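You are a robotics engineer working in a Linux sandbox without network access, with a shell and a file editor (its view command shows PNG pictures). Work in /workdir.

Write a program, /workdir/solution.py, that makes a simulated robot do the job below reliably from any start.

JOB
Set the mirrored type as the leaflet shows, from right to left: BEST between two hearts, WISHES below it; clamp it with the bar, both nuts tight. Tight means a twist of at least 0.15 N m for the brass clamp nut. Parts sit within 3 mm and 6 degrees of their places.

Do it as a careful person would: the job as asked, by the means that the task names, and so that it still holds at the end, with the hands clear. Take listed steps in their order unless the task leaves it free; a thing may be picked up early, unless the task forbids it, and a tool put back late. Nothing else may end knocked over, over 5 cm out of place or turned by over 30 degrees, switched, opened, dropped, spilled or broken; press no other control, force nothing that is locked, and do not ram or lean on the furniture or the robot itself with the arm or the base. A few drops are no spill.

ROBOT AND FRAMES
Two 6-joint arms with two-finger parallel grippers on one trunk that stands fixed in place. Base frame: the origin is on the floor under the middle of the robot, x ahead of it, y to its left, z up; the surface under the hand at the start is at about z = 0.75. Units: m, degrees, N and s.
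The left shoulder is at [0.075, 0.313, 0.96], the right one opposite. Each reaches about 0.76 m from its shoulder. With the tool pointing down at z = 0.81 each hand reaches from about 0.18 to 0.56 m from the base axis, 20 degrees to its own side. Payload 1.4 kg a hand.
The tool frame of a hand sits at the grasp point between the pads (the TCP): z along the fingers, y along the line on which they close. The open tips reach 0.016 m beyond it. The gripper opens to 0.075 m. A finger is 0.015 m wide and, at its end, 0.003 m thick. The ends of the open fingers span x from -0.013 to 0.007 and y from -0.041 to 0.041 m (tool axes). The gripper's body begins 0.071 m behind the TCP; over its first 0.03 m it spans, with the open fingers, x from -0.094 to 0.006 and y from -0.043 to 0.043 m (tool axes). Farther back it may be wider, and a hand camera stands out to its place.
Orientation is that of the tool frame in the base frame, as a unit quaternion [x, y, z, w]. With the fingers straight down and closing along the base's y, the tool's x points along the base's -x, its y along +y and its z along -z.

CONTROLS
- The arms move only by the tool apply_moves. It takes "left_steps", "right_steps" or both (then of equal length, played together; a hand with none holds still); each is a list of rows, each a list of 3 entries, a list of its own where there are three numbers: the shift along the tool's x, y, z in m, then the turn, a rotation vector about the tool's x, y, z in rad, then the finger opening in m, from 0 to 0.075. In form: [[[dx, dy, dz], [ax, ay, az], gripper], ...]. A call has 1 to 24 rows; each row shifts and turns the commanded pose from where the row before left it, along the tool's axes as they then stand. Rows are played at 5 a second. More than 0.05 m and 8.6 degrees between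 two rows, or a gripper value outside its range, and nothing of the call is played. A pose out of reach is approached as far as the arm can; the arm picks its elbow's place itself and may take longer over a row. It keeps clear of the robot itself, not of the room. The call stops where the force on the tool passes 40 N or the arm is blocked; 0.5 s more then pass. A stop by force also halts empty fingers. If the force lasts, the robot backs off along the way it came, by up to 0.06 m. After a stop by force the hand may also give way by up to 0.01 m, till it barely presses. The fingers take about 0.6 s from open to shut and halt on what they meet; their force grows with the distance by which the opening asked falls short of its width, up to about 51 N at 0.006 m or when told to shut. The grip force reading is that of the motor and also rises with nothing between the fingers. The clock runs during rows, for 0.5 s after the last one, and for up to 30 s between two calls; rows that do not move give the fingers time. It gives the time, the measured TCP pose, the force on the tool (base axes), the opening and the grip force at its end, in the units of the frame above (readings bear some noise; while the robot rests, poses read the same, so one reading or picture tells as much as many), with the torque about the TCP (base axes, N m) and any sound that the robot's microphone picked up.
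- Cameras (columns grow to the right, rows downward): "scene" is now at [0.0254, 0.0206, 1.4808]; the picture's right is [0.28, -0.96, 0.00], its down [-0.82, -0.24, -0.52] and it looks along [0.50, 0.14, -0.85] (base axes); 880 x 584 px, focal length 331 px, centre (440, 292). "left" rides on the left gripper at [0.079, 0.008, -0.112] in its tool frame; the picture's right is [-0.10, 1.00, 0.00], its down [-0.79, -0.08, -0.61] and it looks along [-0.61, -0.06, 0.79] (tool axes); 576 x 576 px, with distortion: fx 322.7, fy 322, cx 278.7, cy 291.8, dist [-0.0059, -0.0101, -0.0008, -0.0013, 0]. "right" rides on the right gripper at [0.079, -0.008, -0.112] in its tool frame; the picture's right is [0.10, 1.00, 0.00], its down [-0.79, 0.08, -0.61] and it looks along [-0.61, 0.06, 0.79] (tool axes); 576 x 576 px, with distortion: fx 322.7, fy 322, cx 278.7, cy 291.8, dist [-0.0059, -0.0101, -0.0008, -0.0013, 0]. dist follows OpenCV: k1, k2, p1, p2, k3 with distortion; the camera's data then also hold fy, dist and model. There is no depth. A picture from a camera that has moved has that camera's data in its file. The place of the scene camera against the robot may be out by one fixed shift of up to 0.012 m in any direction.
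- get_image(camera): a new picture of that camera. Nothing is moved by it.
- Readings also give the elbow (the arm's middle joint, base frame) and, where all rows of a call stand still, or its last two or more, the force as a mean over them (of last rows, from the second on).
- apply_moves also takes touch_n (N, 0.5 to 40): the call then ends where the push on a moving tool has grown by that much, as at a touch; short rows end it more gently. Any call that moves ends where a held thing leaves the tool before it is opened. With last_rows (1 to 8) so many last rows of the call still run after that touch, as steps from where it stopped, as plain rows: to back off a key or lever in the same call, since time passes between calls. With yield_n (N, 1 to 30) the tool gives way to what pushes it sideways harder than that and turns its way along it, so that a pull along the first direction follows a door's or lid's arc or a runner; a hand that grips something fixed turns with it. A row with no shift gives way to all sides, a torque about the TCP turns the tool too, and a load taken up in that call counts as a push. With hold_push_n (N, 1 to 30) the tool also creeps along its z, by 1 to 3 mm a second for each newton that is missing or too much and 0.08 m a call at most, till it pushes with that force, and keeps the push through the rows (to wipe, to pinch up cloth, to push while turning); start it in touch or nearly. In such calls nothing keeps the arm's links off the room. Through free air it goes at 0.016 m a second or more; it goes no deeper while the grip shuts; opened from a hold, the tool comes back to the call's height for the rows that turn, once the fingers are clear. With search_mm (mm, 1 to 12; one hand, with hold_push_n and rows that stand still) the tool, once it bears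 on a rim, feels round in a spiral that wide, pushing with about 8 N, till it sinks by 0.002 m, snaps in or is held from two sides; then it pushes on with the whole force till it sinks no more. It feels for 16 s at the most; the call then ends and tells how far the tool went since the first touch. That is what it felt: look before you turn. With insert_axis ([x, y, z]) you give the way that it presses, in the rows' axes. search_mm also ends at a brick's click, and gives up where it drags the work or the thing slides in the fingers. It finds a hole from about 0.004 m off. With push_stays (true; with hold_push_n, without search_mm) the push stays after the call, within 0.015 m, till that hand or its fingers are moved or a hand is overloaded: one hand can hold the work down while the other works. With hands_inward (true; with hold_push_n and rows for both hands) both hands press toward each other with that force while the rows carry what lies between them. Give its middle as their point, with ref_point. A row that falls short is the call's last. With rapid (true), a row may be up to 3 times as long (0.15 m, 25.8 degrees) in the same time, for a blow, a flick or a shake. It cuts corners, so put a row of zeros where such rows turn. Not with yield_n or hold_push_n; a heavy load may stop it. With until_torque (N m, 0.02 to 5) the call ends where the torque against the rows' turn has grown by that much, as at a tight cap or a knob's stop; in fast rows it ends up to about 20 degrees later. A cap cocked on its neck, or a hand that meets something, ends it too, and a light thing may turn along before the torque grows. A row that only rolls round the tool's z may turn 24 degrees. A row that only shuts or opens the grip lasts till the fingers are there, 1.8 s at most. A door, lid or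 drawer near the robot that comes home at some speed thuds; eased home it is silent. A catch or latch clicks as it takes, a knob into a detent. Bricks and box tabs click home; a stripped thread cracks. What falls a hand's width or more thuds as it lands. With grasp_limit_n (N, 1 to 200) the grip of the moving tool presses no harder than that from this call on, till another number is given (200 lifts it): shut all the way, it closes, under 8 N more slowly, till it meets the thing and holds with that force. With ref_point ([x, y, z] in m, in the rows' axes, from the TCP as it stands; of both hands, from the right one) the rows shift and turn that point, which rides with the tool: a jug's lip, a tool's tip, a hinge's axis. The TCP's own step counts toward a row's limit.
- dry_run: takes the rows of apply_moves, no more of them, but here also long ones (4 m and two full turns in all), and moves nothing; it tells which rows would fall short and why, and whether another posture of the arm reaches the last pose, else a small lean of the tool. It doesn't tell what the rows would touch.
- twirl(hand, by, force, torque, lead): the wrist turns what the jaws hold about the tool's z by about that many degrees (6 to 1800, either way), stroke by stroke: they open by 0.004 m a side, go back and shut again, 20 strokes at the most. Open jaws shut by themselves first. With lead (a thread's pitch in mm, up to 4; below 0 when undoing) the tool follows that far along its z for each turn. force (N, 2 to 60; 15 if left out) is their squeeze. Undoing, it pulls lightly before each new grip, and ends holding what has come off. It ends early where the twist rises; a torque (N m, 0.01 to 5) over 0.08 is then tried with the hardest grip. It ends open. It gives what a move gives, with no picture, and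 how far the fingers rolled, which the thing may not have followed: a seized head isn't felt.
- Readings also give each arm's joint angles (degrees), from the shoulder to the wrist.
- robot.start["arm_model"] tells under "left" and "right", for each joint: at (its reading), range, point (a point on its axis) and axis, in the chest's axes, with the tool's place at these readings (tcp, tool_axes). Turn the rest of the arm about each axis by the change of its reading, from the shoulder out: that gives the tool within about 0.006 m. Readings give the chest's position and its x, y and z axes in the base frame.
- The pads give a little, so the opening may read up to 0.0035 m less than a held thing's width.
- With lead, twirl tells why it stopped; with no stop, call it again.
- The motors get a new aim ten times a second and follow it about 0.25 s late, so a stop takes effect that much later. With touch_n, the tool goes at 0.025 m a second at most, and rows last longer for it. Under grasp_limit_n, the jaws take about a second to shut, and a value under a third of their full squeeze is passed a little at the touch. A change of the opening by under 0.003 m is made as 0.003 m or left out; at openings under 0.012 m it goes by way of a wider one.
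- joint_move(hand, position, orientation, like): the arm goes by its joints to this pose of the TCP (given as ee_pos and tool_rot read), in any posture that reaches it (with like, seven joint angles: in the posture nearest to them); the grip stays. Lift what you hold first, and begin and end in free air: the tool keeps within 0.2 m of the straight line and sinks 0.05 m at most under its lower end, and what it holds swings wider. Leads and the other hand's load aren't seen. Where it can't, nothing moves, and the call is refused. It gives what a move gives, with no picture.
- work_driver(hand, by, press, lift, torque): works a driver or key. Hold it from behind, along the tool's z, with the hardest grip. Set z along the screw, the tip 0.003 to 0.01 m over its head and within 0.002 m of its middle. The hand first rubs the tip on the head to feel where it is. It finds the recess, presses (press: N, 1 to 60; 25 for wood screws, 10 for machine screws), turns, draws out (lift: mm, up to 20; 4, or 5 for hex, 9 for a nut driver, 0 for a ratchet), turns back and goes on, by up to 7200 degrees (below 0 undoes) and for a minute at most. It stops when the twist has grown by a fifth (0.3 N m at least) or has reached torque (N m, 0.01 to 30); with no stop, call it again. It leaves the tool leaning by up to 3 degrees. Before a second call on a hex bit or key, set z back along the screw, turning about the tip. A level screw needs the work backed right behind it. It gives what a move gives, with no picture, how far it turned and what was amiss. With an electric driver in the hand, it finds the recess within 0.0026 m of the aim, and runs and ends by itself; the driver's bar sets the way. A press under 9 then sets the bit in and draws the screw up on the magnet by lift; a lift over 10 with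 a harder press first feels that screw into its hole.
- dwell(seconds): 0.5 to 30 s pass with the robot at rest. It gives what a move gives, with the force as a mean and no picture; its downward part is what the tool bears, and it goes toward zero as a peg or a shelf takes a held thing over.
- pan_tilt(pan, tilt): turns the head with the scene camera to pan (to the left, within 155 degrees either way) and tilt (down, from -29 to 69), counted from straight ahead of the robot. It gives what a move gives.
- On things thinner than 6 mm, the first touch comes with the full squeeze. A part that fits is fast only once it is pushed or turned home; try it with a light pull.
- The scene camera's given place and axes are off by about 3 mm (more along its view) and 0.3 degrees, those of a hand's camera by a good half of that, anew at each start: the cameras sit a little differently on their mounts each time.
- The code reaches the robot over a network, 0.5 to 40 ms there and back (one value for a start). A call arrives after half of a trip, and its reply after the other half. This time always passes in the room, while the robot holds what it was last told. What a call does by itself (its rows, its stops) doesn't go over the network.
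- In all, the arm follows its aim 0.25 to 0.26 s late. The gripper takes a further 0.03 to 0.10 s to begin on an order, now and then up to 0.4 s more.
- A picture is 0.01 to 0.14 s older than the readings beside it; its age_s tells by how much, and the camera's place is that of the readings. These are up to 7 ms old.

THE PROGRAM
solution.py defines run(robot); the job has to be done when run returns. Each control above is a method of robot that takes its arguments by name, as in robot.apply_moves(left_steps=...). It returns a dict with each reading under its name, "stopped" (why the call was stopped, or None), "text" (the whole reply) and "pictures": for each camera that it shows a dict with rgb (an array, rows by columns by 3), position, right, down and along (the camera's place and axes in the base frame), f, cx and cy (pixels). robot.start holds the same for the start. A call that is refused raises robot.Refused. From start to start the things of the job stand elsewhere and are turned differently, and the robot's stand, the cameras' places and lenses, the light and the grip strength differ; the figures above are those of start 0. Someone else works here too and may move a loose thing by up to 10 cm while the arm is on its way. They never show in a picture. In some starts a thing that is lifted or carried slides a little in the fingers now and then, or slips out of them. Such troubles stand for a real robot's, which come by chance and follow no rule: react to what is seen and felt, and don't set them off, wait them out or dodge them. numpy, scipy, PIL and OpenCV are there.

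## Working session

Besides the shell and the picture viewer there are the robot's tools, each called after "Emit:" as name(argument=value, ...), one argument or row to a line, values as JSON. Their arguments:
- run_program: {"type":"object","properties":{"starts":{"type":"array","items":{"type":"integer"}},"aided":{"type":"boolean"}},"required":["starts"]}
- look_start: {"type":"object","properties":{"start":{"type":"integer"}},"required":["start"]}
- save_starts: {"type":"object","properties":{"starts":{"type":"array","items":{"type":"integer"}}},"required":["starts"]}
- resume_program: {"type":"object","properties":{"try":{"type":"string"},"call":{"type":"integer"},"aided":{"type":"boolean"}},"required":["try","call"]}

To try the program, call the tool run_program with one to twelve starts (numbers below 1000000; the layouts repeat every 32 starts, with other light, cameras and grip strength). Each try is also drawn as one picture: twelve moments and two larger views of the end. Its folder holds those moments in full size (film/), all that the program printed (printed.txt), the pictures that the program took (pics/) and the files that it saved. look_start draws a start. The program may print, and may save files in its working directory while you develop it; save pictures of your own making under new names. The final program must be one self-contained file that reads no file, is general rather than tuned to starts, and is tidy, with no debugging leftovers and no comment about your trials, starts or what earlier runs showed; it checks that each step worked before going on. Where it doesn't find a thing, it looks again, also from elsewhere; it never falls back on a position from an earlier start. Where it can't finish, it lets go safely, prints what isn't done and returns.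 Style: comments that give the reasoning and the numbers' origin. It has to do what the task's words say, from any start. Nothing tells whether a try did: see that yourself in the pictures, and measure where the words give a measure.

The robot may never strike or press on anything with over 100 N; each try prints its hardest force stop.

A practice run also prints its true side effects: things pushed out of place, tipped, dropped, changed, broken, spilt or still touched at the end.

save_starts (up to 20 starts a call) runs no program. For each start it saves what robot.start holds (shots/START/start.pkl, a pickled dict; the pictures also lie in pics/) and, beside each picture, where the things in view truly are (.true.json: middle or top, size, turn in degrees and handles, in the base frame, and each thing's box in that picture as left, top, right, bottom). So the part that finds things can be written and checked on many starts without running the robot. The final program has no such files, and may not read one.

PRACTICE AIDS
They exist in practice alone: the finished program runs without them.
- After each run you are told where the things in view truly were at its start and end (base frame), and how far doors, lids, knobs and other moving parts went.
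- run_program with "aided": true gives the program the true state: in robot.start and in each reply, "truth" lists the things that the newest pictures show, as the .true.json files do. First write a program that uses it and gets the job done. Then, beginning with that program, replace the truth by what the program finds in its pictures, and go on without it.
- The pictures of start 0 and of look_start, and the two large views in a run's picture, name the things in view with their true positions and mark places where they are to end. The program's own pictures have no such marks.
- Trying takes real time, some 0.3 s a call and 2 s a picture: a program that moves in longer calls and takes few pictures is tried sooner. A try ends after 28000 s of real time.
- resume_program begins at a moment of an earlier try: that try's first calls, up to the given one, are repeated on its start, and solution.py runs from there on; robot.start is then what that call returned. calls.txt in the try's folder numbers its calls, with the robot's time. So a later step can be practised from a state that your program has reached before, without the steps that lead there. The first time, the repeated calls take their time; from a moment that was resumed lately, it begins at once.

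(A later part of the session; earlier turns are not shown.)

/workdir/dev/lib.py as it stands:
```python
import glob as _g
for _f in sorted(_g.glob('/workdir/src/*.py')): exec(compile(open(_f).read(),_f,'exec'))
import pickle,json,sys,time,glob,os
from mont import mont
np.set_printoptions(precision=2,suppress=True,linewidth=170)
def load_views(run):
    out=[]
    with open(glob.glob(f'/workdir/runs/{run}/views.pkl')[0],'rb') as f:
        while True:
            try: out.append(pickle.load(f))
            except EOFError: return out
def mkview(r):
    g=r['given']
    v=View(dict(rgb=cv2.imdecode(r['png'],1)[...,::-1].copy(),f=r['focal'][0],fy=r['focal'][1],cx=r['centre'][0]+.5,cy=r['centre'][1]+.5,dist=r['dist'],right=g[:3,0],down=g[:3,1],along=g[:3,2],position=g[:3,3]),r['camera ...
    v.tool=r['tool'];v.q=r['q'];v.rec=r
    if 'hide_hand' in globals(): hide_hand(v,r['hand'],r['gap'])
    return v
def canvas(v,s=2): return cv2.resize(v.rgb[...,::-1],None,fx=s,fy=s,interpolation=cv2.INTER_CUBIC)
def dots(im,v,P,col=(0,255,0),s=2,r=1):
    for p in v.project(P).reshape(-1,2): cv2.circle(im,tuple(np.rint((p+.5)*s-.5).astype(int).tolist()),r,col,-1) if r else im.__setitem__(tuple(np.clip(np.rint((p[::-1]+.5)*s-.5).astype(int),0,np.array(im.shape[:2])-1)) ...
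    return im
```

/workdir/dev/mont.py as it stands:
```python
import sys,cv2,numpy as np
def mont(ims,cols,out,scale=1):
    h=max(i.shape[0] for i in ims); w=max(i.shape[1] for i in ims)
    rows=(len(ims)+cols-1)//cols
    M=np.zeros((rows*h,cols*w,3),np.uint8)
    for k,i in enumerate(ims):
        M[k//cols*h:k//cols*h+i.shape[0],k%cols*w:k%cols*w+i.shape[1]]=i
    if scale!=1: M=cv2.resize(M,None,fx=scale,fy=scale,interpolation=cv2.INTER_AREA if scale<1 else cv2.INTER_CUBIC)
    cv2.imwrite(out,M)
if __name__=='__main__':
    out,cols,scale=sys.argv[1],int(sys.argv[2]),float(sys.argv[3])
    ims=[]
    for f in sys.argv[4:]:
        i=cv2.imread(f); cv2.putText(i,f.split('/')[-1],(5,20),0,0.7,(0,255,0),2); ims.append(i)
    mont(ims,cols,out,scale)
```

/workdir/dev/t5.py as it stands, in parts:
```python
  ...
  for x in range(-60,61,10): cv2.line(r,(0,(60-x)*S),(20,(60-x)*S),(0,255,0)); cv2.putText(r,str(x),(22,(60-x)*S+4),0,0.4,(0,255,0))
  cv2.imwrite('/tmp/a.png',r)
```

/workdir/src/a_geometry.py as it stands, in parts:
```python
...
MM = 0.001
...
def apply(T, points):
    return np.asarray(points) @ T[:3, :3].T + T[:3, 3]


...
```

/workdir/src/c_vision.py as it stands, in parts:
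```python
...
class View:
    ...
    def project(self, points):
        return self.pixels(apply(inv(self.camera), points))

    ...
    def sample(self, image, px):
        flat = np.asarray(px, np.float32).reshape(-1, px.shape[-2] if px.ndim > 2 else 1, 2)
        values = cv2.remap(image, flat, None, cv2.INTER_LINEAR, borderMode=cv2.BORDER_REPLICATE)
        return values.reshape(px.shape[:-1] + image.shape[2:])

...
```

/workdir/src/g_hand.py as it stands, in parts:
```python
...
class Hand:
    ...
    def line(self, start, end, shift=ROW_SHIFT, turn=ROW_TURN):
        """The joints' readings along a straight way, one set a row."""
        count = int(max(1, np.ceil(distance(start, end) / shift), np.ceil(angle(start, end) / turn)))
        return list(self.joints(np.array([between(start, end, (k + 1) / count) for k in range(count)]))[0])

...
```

Emit:
run_program(
  starts=[0],
)

```text
start 0: the program ran to its end; ended at 68 s after 59 calls; force stops 0; side effects: none; picture: runs/007_start0/film.png
truly, at the start (base frame, m): heart type block middle [0.367, 0.367, 0.76], turned 137.0 degrees; letter b type block middle [0.557, -0.202, 0.774], turned 0.0 degrees; letter e type block middle [0.519, 0.284, 0.774], turned 43.0 degrees; letter s type block middle [0.357, -0.13, 0.765], turned -133.0 degrees; letter t type block middle [0.448, 0.399, 0.76], turned -176.0 degrees; heart type block middle [0.254, -0.139, 0.765], turned -60.0 degrees; letter w type block middle [0.567, 0.391, 0.76], turned 109.0 degrees; letter i type block middle [0.439, -0.214, 0.774], turned -100.0 degrees; letter s type block middle [0.394, -0.264, 0.774], turned 16.0 degrees; letter h type block middle [0.451, -0.287, 0.774], turned 69.0 degrees; letter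 e type block middle [0.549, 0.22, 0.774], turned -90.0 degrees; letter s type block middle [0.364, 0.301, 0.76], turned -14.0 degrees; clamp bar middle [0.551, 0.04, 0.771], turned -90.0 degrees; brass clamp nut middle [0.499, -0.152, 0.764], turned 17.0 degrees; brass clamp nut middle [0.424, -0.169, 0.764], turned -164.0 degrees; letter a type block middle [0.489, 0.33, 0.774], turned -90.0 degrees
truly, at the end (base frame, m): letter b type block middle [0.557, -0.202, 0.774], turned 0.0 degrees; letter e type block middle [0.519, 0.284, 0.774], turned 43.0 degrees; letter s type block middle [0.357, -0.13, 0.765], turned -133.0 degrees; heart type block middle [0.254, -0.139, 0.765], turned -60.0 degrees; letter w type block middle [0.567, 0.391, 0.76], turned 109.0 degrees; letter i type block middle [0.439, -0.214, 0.774], turned -100.0 degrees; letter s type block middle [0.394, -0.264, 0.774], turned 16.0 degrees; letter h type block middle [0.451, -0.287, 0.774], turned 69.0 degrees; letter e type block middle [0.549, 0.22, 0.774], turned -90.0 degrees; clamp bar middle [0.551, 0.04, 0.771], turned -90.0 degrees; brass clamp nut middle [0.499, -0.152, 0.764], turned 17.0 degrees; brass clamp nut middle [0.424, -0.169, 0.764], turned -164.0 degrees; steel type chase middle [0.455, 0.04, 0.775], turned -90.0 degrees; wood type board middle [0.485, 0.04, 0.758], turned -90.0 degrees; letter n type block middle [0.429, 0.22, 0.774], turned -90.0 degrees; letter f type block middle [0.489, 0.22, 0.774], turned -90.0 degrees
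```

View /tmp/b.png

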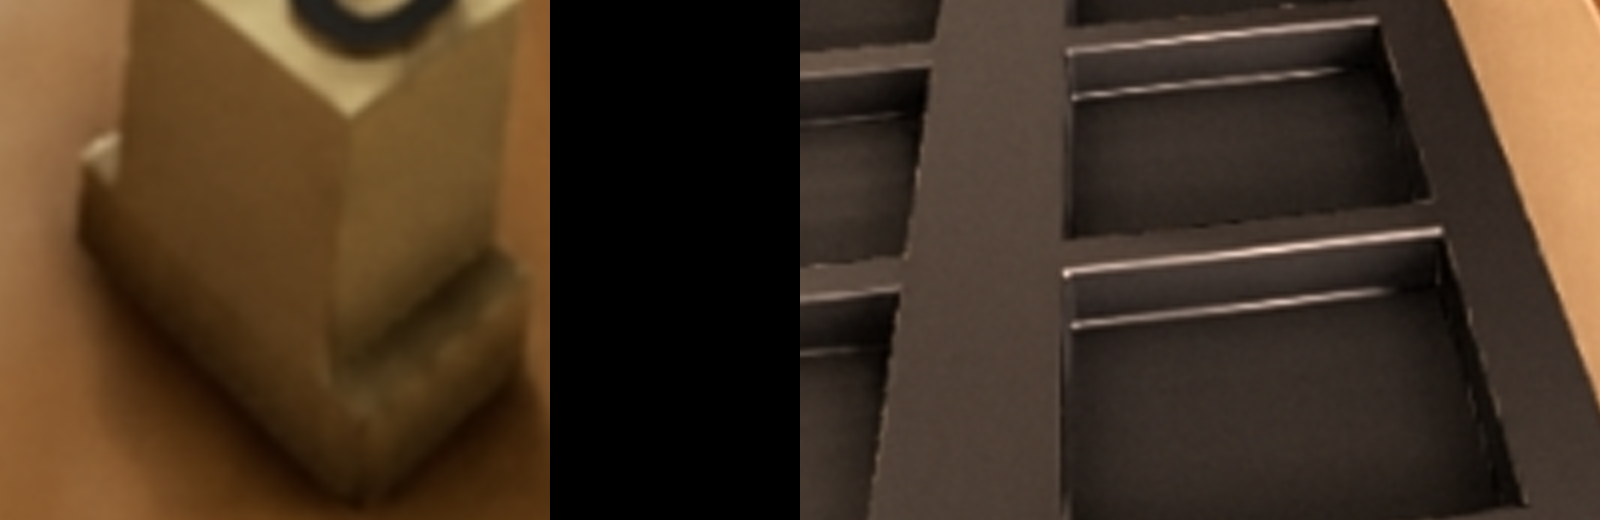

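```bash
cd /workdir; cp runs/007_start0/cache_*.pkl dev/cache/; cd dev/cache; for f in cache_*; do mv $f ${f#cache_}; done; cd ..; cat > t9.py <<'E'
from lib import *
R=load_views('007_start0')
G=[r for r in R if r['tag']=='gripper'];poses=pickle.load(open('../runs/007_start0/poses.pkl','rb'))
def rect(k,axis,off,S=4,lo=-110,hi=100,top=-160):
    v=mkview(G[k]);T=poses[k][0]
    Z,A=np.meshgrid(np.arange(top,25,1/S),np.arange(lo,hi,1/S),indexing='ij')
    P=np.stack([A,0*A+off,Z] if axis==0 else [0*A+off,A,Z],-1)*MM
    r=v.sample(v.rgb,v.project(apply(T,P)))[...,::-1].astype(float)
    r=(255*(r/255)**0.55).astype(np.uint8).copy()
    for a in range(lo,hi,10): cv2.line(r,((a-lo)*S,0),((a-lo)*S,r.shape[0] if a==0 else 10),(0,255,0)); cv2.putText(r,str(a),((a-lo)*S-10,22),0,0.35,(0,255,0))
    for z in range(top,25,10): cv2.line(r,(0,(z-top)*S),(r.shape[1] if z==0 else 10,(z-top)*S),(0,255,0)); cv2.putText(r,str(z),(12,(z-top)*S+4),0,0.35,(0,255,0))
    return r
mont([rect(1,0,0),rect(3,1,0,lo=-100),rect(7,0,-15,8,-60,40,-60),rect(8,1,-3,8,-50,50,-60)],2,'/tmp/a.png')
E
python3 t9.py
```

```text
(no output)
```

View /tmp/a.png

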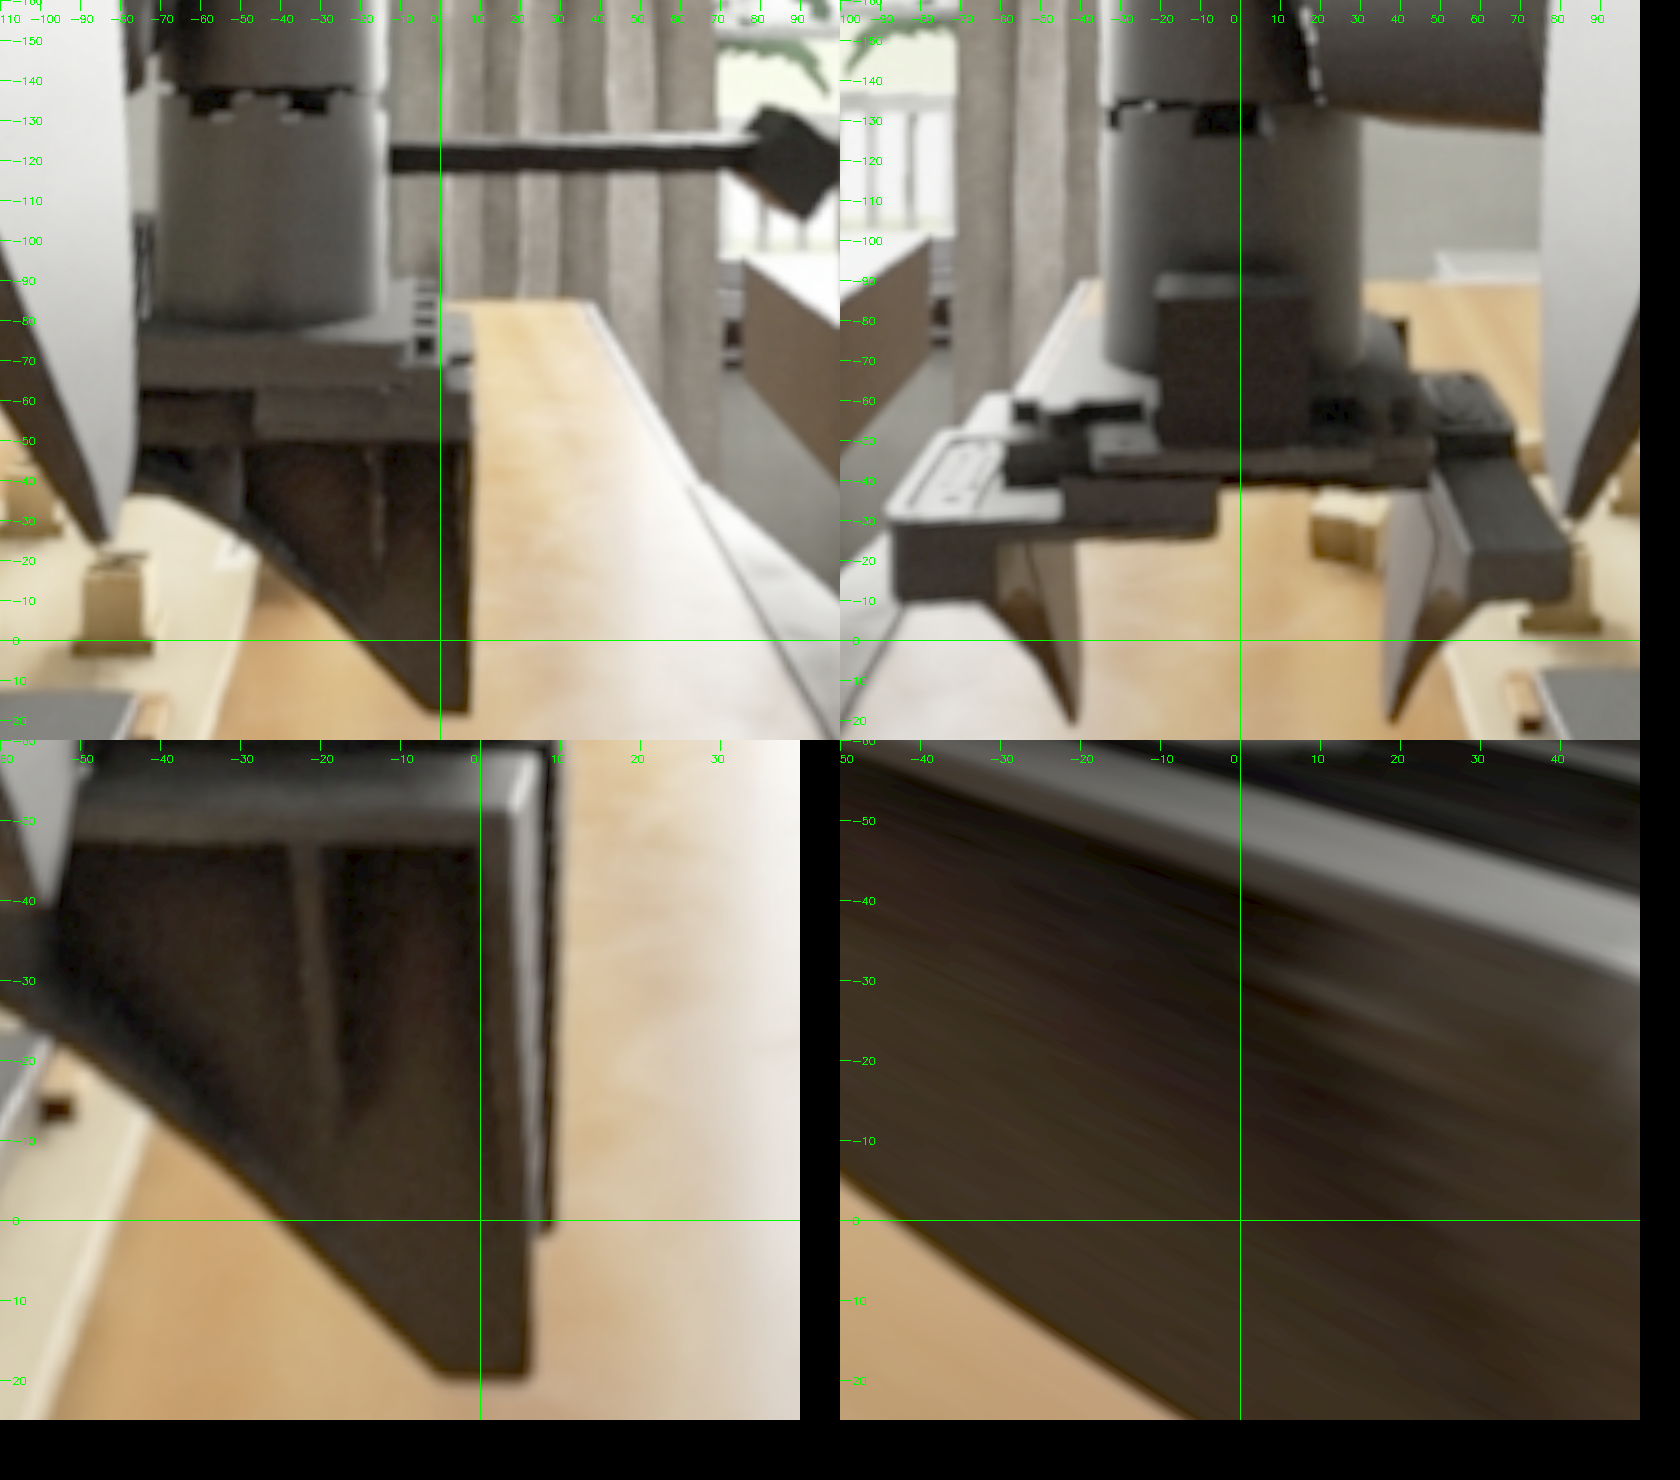

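```bash
cd /workdir && ls -la . src dev dev/cache runs && wc -l src/*.py dev/*.py
```

```text
.:
total 68
drwxr-xr-x  8 agent agent  4096 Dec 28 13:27 .
drwxr-xr-x 22 root  root   4096 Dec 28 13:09 ..
drwxr-xr-x  3 agent agent  4096 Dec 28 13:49 dev
drwxr-xr-x  2 agent agent  4096 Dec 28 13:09 pics
drwxr-xr-x 12 agent agent  4096 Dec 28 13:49 runs
drwxr-xr-x 34 agent agent  4096 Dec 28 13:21 shots
-rw-r--r--  1 agent agent 29428 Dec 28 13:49 solution.py
drwxr-xr-x  2 agent agent  4096 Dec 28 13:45 src
drwxr-xr-x  3 agent agent  4096 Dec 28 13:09 start0

dev:
total 84
drwxr-xr-x 3 agent agent 4096 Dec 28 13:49 .
drwxr-xr-x 8 agent agent 4096 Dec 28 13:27 ..
-rw-r--r-- 1 agent agent  366 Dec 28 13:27 build.py
drwxr-xr-x 2 agent agent 4096 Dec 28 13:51 cache
-rw-r--r-- 1 agent agent 1483 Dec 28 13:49 devlog.py
-rw-r--r-- 1 agent agent 1188 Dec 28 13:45 lib.py
-rw-r--r-- 1 agent agent  702 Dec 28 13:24 mont.py
-rw-r--r-- 1 agent agent  511 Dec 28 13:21 survey.py
-rw-r--r-- 1 agent agent 1199 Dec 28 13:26 t1.py
-rw-r--r-- 1 agent agent  311 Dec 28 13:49 t10.py
-rw-r--r-- 1 agent agent 1338 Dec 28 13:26 t2.py
-rw-r--r-- 1 agent agent 1080 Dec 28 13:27 t3.py
-rw-r--r-- 1 agent agent 1754 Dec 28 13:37 t4.py
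-rw-r--r-- 1 agent agent 3046 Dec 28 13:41 t5.py
-rw-r--r-- 1 agent agent 1712 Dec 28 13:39 t6.py
-rw-r--r-- 1 agent agent 1762 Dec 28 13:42 t7.py
-rw-r--r-- 1 agent agent 1874 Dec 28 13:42 t8.py
-rw-r--r-- 1 agent agent  935 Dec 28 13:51 t9.py
-rw-r--r-- 1 agent agent 2417 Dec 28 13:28 x_collect.py
-rw-r--r-- 1 agent agent  647 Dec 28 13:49 x_grip.py
-rw-r--r-- 1 agent agent 2289 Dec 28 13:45 x_survey.py

dev/cache:
total 12
drwxr-xr-x 2 agent agent 4096 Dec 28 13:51 .
drwxr-xr-x 3 agent agent 4096 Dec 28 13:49 ..
-rw-r--r-- 1 agent agent 2819 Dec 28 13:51 0.1591_0.4962_1.1099_0.0254_0.0206_1.4808.pkl

runs:
total 48
drwxr-xr-x 12 agent agent 4096 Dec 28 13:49 .
drwxr-xr-x  8 agent agent 4096 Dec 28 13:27 ..
drwxr-xr-x  3 agent agent 4096 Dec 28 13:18 002_start1
drwxr-xr-x  4 agent agent 4096 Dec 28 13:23 004_start0
drwxr-xr-x  4 agent agent 4096 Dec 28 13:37 005_start0
drwxr-xr-x  4 agent agent 4096 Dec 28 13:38 005_start12
drwxr-xr-x  4 agent agent 4096 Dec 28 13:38 005_start3
drwxr-xr-x  4 agent agent 4096 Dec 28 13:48 006_start0
drwxr-xr-x  4 agent agent 4096 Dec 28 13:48 006_start13
drwxr-xr-x  4 agent agent 4096 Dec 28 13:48 006_start19
drwxr-xr-x  4 agent agent 4096 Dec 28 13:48 006_start2
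drwxr-xr-x  4 agent agent 4096 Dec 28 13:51 007_start0

src:
total 44
drwxr-xr-x 2 agent agent  4096 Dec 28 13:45 .
drwxr-xr-x 8 agent agent  4096 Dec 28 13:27 ..
-rw-r--r-- 1 agent agent  4979 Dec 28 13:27 a_geometry.py
-rw-r--r-- 1 agent agent 10986 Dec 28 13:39 c_vision.py
-rw-r--r-- 1 agent agent  2145 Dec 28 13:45 d_chase.py
-rw-r--r-- 1 agent agent  6347 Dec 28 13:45 g_hand.py
-rw-r--r-- 1 agent agent  2829 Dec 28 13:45 h_setup.py
  143 src/a_geometry.py
  208 src/c_vision.py
   38 src/d_chase.py
  144 src/g_hand.py
   52 src/h_setup.py
    7 dev/build.py
   31 dev/devlog.py
   21 dev/lib.py
   15 dev/mont.py
    7 dev/survey.py
   18 dev/t1.py
    7 dev/t10.py
   26 dev/t2.py
   23 dev/t3.py
   33 dev/t4.py
   49 dev/t5.py
   32 dev/t6.py
   29 dev/t7.py
   29 dev/t8.py
   13 dev/t9.py
   47 dev/x_collect.py
   12 dev/x_grip.py
   38 dev/x_survey.py
 1022 total
```

```bash
cd /workdir && cat src/a_geometry.py src/c_vision.py
```

```text
import itertools

import cv2
import numpy as np
from scipy.spatial.transform import Rotation

MM = 0.001
EX, EY, EZ = np.eye(3)
HANDS = ("left", "right")


# ---------------------------------------------------------------- poses (4 x 4 matrices)

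def pose(rot=None, pos=None):
    out = np.eye(4)
    if rot is not None:
        out[:3, :3] = rot
    if pos is not None:
        out[:3, 3] = pos
    return out


def inv(T):
    return pose(T[:3, :3].T, -T[:3, :3].T @ T[:3, 3])


def rotation(vector):
    return cv2.Rodrigues(np.asarray(vector, float))[0]


def rotvec(R):
    return Rotation.from_matrix(R).as_rotvec()


def about(axis, degrees):
    return rotation(np.asarray(axis, float) * np.radians(degrees))


def apply(T, points):
    return np.asarray(points) @ T[:3, :3].T + T[:3, 3]


def shifted(T, by):
    return pose(T[:3, :3], T[:3, 3] + by)


def unit(v):
    return v / (np.linalg.norm(v, axis=-1, keepdims=True) + 1e-12)


def distance(a, b):
    """Between two poses' origins."""
    return float(np.linalg.norm(a[:3, 3] - b[:3, 3]))


def angle(a, b):
    """Between two poses' orientations, in degrees."""
    return float(np.degrees(np.arccos(np.clip((np.trace(a[:3, :3].T @ b[:3, :3]) - 1) / 2, -1, 1))))


def heading(v):
    return float(np.degrees(np.arctan2(v[1], v[0])))


def wrap(degrees):
    return (degrees + 180.0) % 360.0 - 180.0


def tool_down(yaw, pitch=0.0, roll=0.0):
    """Fingers down and the camera on the robot's side, then turned by yaw about the vertical.
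    pitch turns about the closing line (above 0 the camera comes down), roll tips that line."""
    return about(EZ, yaw) @ about(EX, roll) @ about(EY, -pitch) @ np.diag([-1.0, 1.0, -1.0])


# ---------------------------------------------------------------- the arm
# Link lengths and ranges are those of robot.start["arm_model"]. The joints are counted so that
# both arms share one formula: 1 and 6 about +z, 2 to 4 about +y, 5 about +x.

ARM_BASE = {"left": np.array([0.06, 0.3, 0.96]), "right": np.array([0.06, -0.3, 0.96])}
SHOULDER_OUT, UPPER_ARM, FOREARM, WRIST_LINK = 0.02, 0.264, np.array([0.245, 0.06]), 0.074
WRIST_IN_TOOL = np.array([-0.044, 0.0, -0.1663])
JOINT_LOW = np.radians([-145, -88, 2, -88, -88, -118])
JOINT_HIGH = np.radians([145, 118, 175, 88, 88, 118])
JOINT_AXES = np.array([EZ, EY, EY, EY, EX, EZ])
JOINT_ZERO = np.radians([0, 0, 90, 90, 0, 0])
LINKS = np.array([[0, 0, 0], [SHOULDER_OUT, 0, 0], [0, 0, UPPER_ARM], [FOREARM[0], 0, FOREARM[1]],
                  [0, 0, -WRIST_LINK], [0, 0, 0]])
FLANGE = pose(np.diag([-1.0, 1.0, -1.0]), [WRIST_IN_TOOL[0], 0.0, WRIST_IN_TOOL[2]])


def joint_frames(hand, q):
    T = pose(pos=ARM_BASE[hand])
    frames = []
    for link, axis, turn in zip(LINKS, JOINT_AXES, q - JOINT_ZERO):
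        T = T @ pose(rotation(axis * turn), link)
        frames.append(T)
    return frames


def forward(hand, q):
    return joint_frames(hand, q)[-1] @ FLANGE


def inverse(hand, T):
    """Joint angles (elbow up) for tool poses of shape (..., 4, 4), and the room that is left in
    degrees to the nearest joint's end or to the stretched arm; below 0 is out of reach."""
    R = T[..., :3, :3]
    wrist = T[..., :3, 3] + R @ WRIST_IN_TOOL - ARM_BASE[hand]
    q1 = np.arctan2(wrist[..., 1], wrist[..., 0])
    out = np.stack([np.cos(q1), np.sin(q1), 0 * q1], -1)
    side = np.stack([-np.sin(q1), np.cos(q1), 0 * q1], -1)
    z = R[..., 2]
    q5 = np.arcsin(np.clip((z * side).sum(-1), -1, 1))
    slope = np.arctan2(-(z * out).sum(-1), -z[..., 2])
    axis5 = out * np.cos(slope)[..., None] - EZ * np.sin(slope)[..., None]
    q6 = np.arctan2(-(R[..., 1] * axis5).sum(-1), -(R[..., 0] * axis5).sum(-1))
    r = np.hypot(wrist[..., 0], wrist[..., 1]) + WRIST_LINK * np.sin(slope) - SHOULDER_OUT
    h = wrist[..., 2] + WRIST_LINK * np.cos(slope)
    fore, span = np.hypot(*FOREARM), np.hypot(r, h)
    cosine = (span ** 2 - UPPER_ARM ** 2 - fore ** 2) / (2 * UPPER_ARM * fore)
    bend = np.arccos(np.clip(cosine, -1, 1))
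    q2 = np.arctan2(r, h) - np.arctan2(fore * np.sin(bend), UPPER_ARM + fore * np.cos(bend))
    q3 = bend + np.arctan2(FOREARM[1], FOREARM[0])
    q = np.stack([q1, q2, q3, slope + np.pi - q2 - q3, q5, q6], -1)
    room = np.degrees(np.minimum(q - JOINT_LOW, JOINT_HIGH - q).min(-1))
    # A nearly stretched arm is ill-conditioned: 1 mm of spare span counts as 1 degree of room.
    return q, np.minimum(room, (UPPER_ARM + fore - span) / MM)


def read_pose(reply, hand):
    return pose(Rotation.from_quat(reply[hand + "_tool_rot"]).as_matrix(), reply[hand + "_ee_pos"])


def between(a, b, share):
    """The pose that lies this share of the way from a to b."""
    turn = rotvec(a[:3, :3].T @ b[:3, :3])
    return pose(a[:3, :3] @ rotation(turn * share), a[:3, 3] + share * (b[:3, 3] - a[:3, 3]))


def row(a, b, gap):
    """The row of apply_moves that leads from pose a to pose b."""
    step = inv(a) @ b
    return [step[:3, 3].tolist(), rotvec(step[:3, :3]).tolist(), float(gap)]
# ---------------------------------------------------------------- pictures and edge fitting

MIX = np.array([[0.4, 1, 1], [0.45, 0, -1], [0.15, -1, 0]], np.float32)   # RGB to light, warm, reddish


class View:
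    """One picture with its camera's pose; pixel (0, 0) is the middle of the top left pixel."""

    def __init__(self, picture, camera=None):
        self.rgb = np.asarray(picture["rgb"])
        self.focal = np.array([picture["f"], picture.get("fy", picture["f"])], float)
        self.centre = np.array([picture["cx"], picture["cy"]], float) - 0.5
        self.dist = np.asarray(picture.get("dist", np.zeros(5)), float)
        u, _, vt = np.linalg.svd(np.stack([picture["right"], picture["down"], picture["along"]], 1))
        self.given = pose(u @ vt, picture["position"])
        self.camera = self.given if camera is None else camera
        self.free = np.ones(self.rgb.shape[:2], np.uint8)
        # Logarithms make steps of brightness and of colour independent of exposure and colour cast.
        self.smooth = cv2.GaussianBlur(self.rgb.astype(np.float32), (0, 0), 0.6) + 12.0
        self.channels = np.log(self.smooth) @ MIX
        self.light, self.warm, self.reddish = cv2.split(self.channels)

    def pixels(self, local):
        """Of points in the camera's own frame."""
        xy = local[..., :2] / np.maximum(local[..., 2:], 0.01)
        x, y = xy[..., 0], xy[..., 1]
        k1, k2, p1, p2, _ = self.dist
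        r2 = np.minimum(x * x + y * y, 2.5)
        radial = 1 + k1 * r2 + k2 * r2 * r2
        bent = np.stack([x * radial + 2 * p1 * x * y + p2 * (r2 + 2 * x * x),
                         y * radial + 2 * p2 * x * y + p1 * (r2 + 2 * y * y)], -1)
        return bent * self.focal + self.centre

    def project(self, points):
        return self.pixels(apply(inv(self.camera), points))

    def on_plane(self, px, z):
        """Where the lines of sight through these pixels meet the level plane at height z."""
        px = np.asarray(px, float)
        local = np.concatenate([(px - self.centre) / self.focal, np.ones(px.shape[:-1] + (1,))], -1)
        for _ in range(2):
            local[..., :2] += (px - self.pixels(local)) / self.focal
        rays = local @ self.camera[:3, :3].T
        return self.camera[:3, 3] + rays * ((z - self.camera[2, 3]) / np.minimum(rays[..., 2:], -0.02))

    def sample(self, image, px):
        flat = np.asarray(px, np.float32).reshape(-1, px.shape[-2] if px.ndim > 2 else 1, 2)
        values = cv2.remap(image, flat, None, cv2.INTER_LINEAR, borderMode=cv2.BORDER_REPLICATE)
        return values.reshape(px.shape[:-1] + image.shape[2:])

    def sees(self, px, border=4):
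        """Which pixels lie in the picture and are not hidden by the hand."""
        h, w = self.free.shape
        x, y = np.rint(px[..., 0]).astype(int), np.rint(px[..., 1]).astype(int)
        inside = (x >= border) & (x < w - border) & (y >= border) & (y < h - border)
        return inside & (self.free[np.clip(y, 0, h - 1), np.clip(x, 0, w - 1)] > 0)


# An edge point is a row: place (3), tangent (3), kind. Seen from outside a face whose outline runs
# anticlockwise, the kind tells what lies inside the outline.
ANY, DARKER, LIGHTER, GREYER, REDDER = range(5)


def edge_points(corners, kind, step, closed=True, trim=0.0):
    corners = np.asarray(corners, float)
    out = []
    for a, b in zip(corners, np.roll(corners, -1, 0) if closed else corners[1:]):
        length = np.linalg.norm(b - a)
        count = max(1, int(round((length - 2 * trim) / step)))
        along = (trim + (np.arange(count) + 0.5) / count * (length - 2 * trim)) / length
        out.append(np.column_stack([a + along[:, None] * (b - a),
                                    np.tile(np.append((b - a) / length, kind), (count, 1))]))
    return np.concatenate(out)


def rectangle(half_x, half_y, z, x=0.0, y=0.0):
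    return np.array([[x + half_x, y + half_y, z], [x - half_x, y + half_y, z],
                     [x - half_x, y - half_y, z], [x + half_x, y - half_y, z]])


def edge_pixels(view, local_pose, edges):
    """Camera-frame points, their pixels, and the picture's normals that point into the outline."""
    local = apply(local_pose, edges[:, :3])
    px = view.pixels(local)
    tangent = unit(view.pixels(local + 0.2 * MM * edges[:, 3:6] @ local_pose[:3, :3].T) - px)
    return local, px, np.stack([tangent[:, 1], -tangent[:, 0]], 1)


def edge_strength(steps, kind):
    """How well steps of (light, warm, reddish), taken inward, fit each kind of edge."""
    light, warm, reddish = steps[..., 0], steps[..., 1], steps[..., 2]
    return np.select([kind == DARKER, kind == LIGHTER, kind == GREYER, kind == REDDER],
                     [-light, light, -0.5 * warm - 0.5 * light, reddish],
                     np.sqrt(light ** 2 + 0.7 * warm ** 2))


def find_edges(view, px, normal, kind, radius):
    """The offset along each normal of the best edge within radius pixels, and its strength."""
    offsets = np.arange(-radius - 1.0, radius + 1.01, 0.5)
    side = np.stack([-normal[:, 1], normal[:, 0]], 1)
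    line = px[:, None] + offsets[:, None] * normal[:, None]
    profile = sum(view.sample(view.smooth, line + k * side[:, None]) for k in (-1, 0, 1))
    # A ratio to the mean, as the logarithm would draw a blurred edge toward its dark side.
    profile = (profile / profile.mean(1, keepdims=True)) @ MIX
    strength = edge_strength(profile[:, 2:] - profile[:, :-2], kind[:, None])
    offsets = offsets[1:-1]
    inner = strength[:, 1:-1]
    peaks = (inner >= strength[:, :-2]) & (inner >= strength[:, 2:]) & (inner > 0)
    # Beyond about 0.04 a pixel an edge is certain; of two certain ones the nearer is meant.
    merit = peaks * inner / (np.abs(inner) + 0.04) * np.exp(-0.5 * (offsets[1:-1] / radius) ** 2)
    best, rows = merit.argmax(1) + 1, np.arange(len(px))
    before, top, after = (strength[rows, best + k] for k in (-1, 0, 1))
    fraction = np.clip(0.5 * (before - after) / np.minimum(before - 2 * top + after, -1e-6), -0.5, 0.5)
    return offsets[best] + 0.5 * fraction, np.where(merit.max(1) > 0, top, 0.0)


def fit_pose(views, edges_for, start, sigma, radii, prior=None, weak=0.012):
    """Fits a model's pose to the edges in the views, with a shrinking search radius.

    edges_for gives the model's visible edge points for a camera at a place in the model's frame.
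    sigma is how far the pose may leave the prior: metres along, radians about the model's axes.
    Returns the pose, the share of the visible points that lie on an edge, and their number."""
    T, prior = start.copy(), start if prior is None else prior
    stiffness = 1.0 / np.asarray(sigma, float) ** 2
    share, count = 0.0, 0
    for radius in radii:
        found = []
        for view in views:
            local_pose = inv(view.camera) @ T
            edges = edges_for(inv(local_pose)[:3, 3])
            local, px, normal = edge_pixels(view, local_pose, edges)
            keep = view.sees(px) & (local[:, 2] > 0.03)
            if keep.any():
                offset, strength = find_edges(view, px[keep], normal[keep], edges[keep, 6], radius)
                found.append((view, edges[keep, :3], px[keep] + offset[:, None] * normal[keep], normal[keep],
                              np.clip(strength / weak - 1.0, 0.0, 1.0)))
        count = sum(len(f[1]) for f in found)
        if count < 8:
            return T, 0.0, count
        for scale in (0.6 * radius, 0.4 * radius, 0.3 * radius):
            off = inv(prior) @ T
            normal_matrix = np.diag(stiffness)
            gradient = -stiffness * np.concatenate([off[:3, 3], cv2.Rodrigues(off[:3, :3])[0].ravel()])
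            good = 0.0
            for view, points, target, normal, trust in found:
                local_pose = inv(view.camera) @ T
                local = apply(local_pose, points)
                miss = ((target - view.pixels(local)) * normal).sum(1)
                pull = normal * view.focal / local[:, 2:]
                pull = np.column_stack([pull, -(pull * local[:, :2]).sum(1) / local[:, 2]]) @ local_pose[:3, :3]
                jacobian = np.column_stack([pull, np.cross(points, pull)])
                weight = trust / (1 + (miss / max(scale, 0.6)) ** 2) ** 2 / max(scale, 1.0) ** 2
                normal_matrix = normal_matrix + (jacobian.T * weight) @ jacobian
                gradient = gradient + (jacobian.T * weight) @ miss
                good += (trust * (np.abs(miss) < 1.0)).sum()
            step = np.linalg.solve(normal_matrix, gradient)
            T = T @ pose(rotation(step[3:]), step[:3])
            share = good / count
    return T, share, count


def loose(mm, degrees):
    """The sigma of fit_pose; each argument is one number or three."""
    return np.concatenate([np.broadcast_to(mm, 3) * MM, np.radians(np.broadcast_to(degrees, 3))])


def edge_maps(view, kinds, spread):
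    """For each kind, 16 maps of how well each pixel's neighbourhood fits an edge of that direction."""
    gx, gy = (cv2.Sobel(view.channels, cv2.CV_32F, *d, scale=0.125) for d in ((1, 0), (0, 1)))
    kernel = np.ones((2 * spread + 1,) * 2, np.uint8)
    maps = {}
    for kind in kinds:
        size = np.hypot(edge_strength(gx, np.array(kind)), edge_strength(gy, np.array(kind)))
        maps[kind] = []
        for k in range(8 if kind == ANY else 16):
            turn = k * np.pi / 8
            across = edge_strength(gx * np.float32(np.cos(turn)) + gy * np.float32(np.sin(turn)), np.array(kind))
            fit = (np.maximum(across, 0) / (size + 1e-4)) ** 4 * size ** 2 / (size ** 2 + 0.02 ** 2)
            fit = cv2.blur(cv2.dilate(fit * view.free, kernel), kernel.shape)
            maps[kind].append(np.pad(fit, PAD))
        if kind == ANY:
            maps[kind] *= 2
    return maps


PAD = 120


def shift_scores(view, maps, T, edges, reach, stride):
    """The model's fit for each shift of its picture by up to reach pixels, and those shifts."""
    local, px, normal = edge_pixels(view, inv(view.camera) @ T, edges)
    reach = reach // stride * stride
    shifts = np.arange(-reach, reach + 1, stride)
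    total = np.zeros((len(shifts),) * 2, np.float32)
    bins = np.rint(np.arctan2(normal[:, 1], normal[:, 0]) / (np.pi / 8)).astype(int) % 16
    h, w = view.free.shape
    for (x, y), k, kind in zip(np.rint(px).astype(int).tolist(), bins.tolist(), edges[:, 6].astype(int).tolist()):
        if reach - PAD <= x < w + PAD - reach and reach - PAD <= y < h + PAD - reach:
            total += maps[kind][k][y + PAD - reach:y + PAD + reach + 1:stride, x + PAD - reach:x + PAD + reach + 1:stride]
    return total / len(edges), shifts


def moved_in_picture(view, T, shift):
    """The pose, turned about the camera so that its picture shifts by so many pixels."""
    local = apply(inv(view.camera), T[:3, 3])
    wanted = local / local[2] + np.append(shift / view.focal, 0.0)
    swing = pose(rotation(np.cross(unit(local), unit(wanted))))
    return view.camera @ swing @ inv(view.camera) @ T
```

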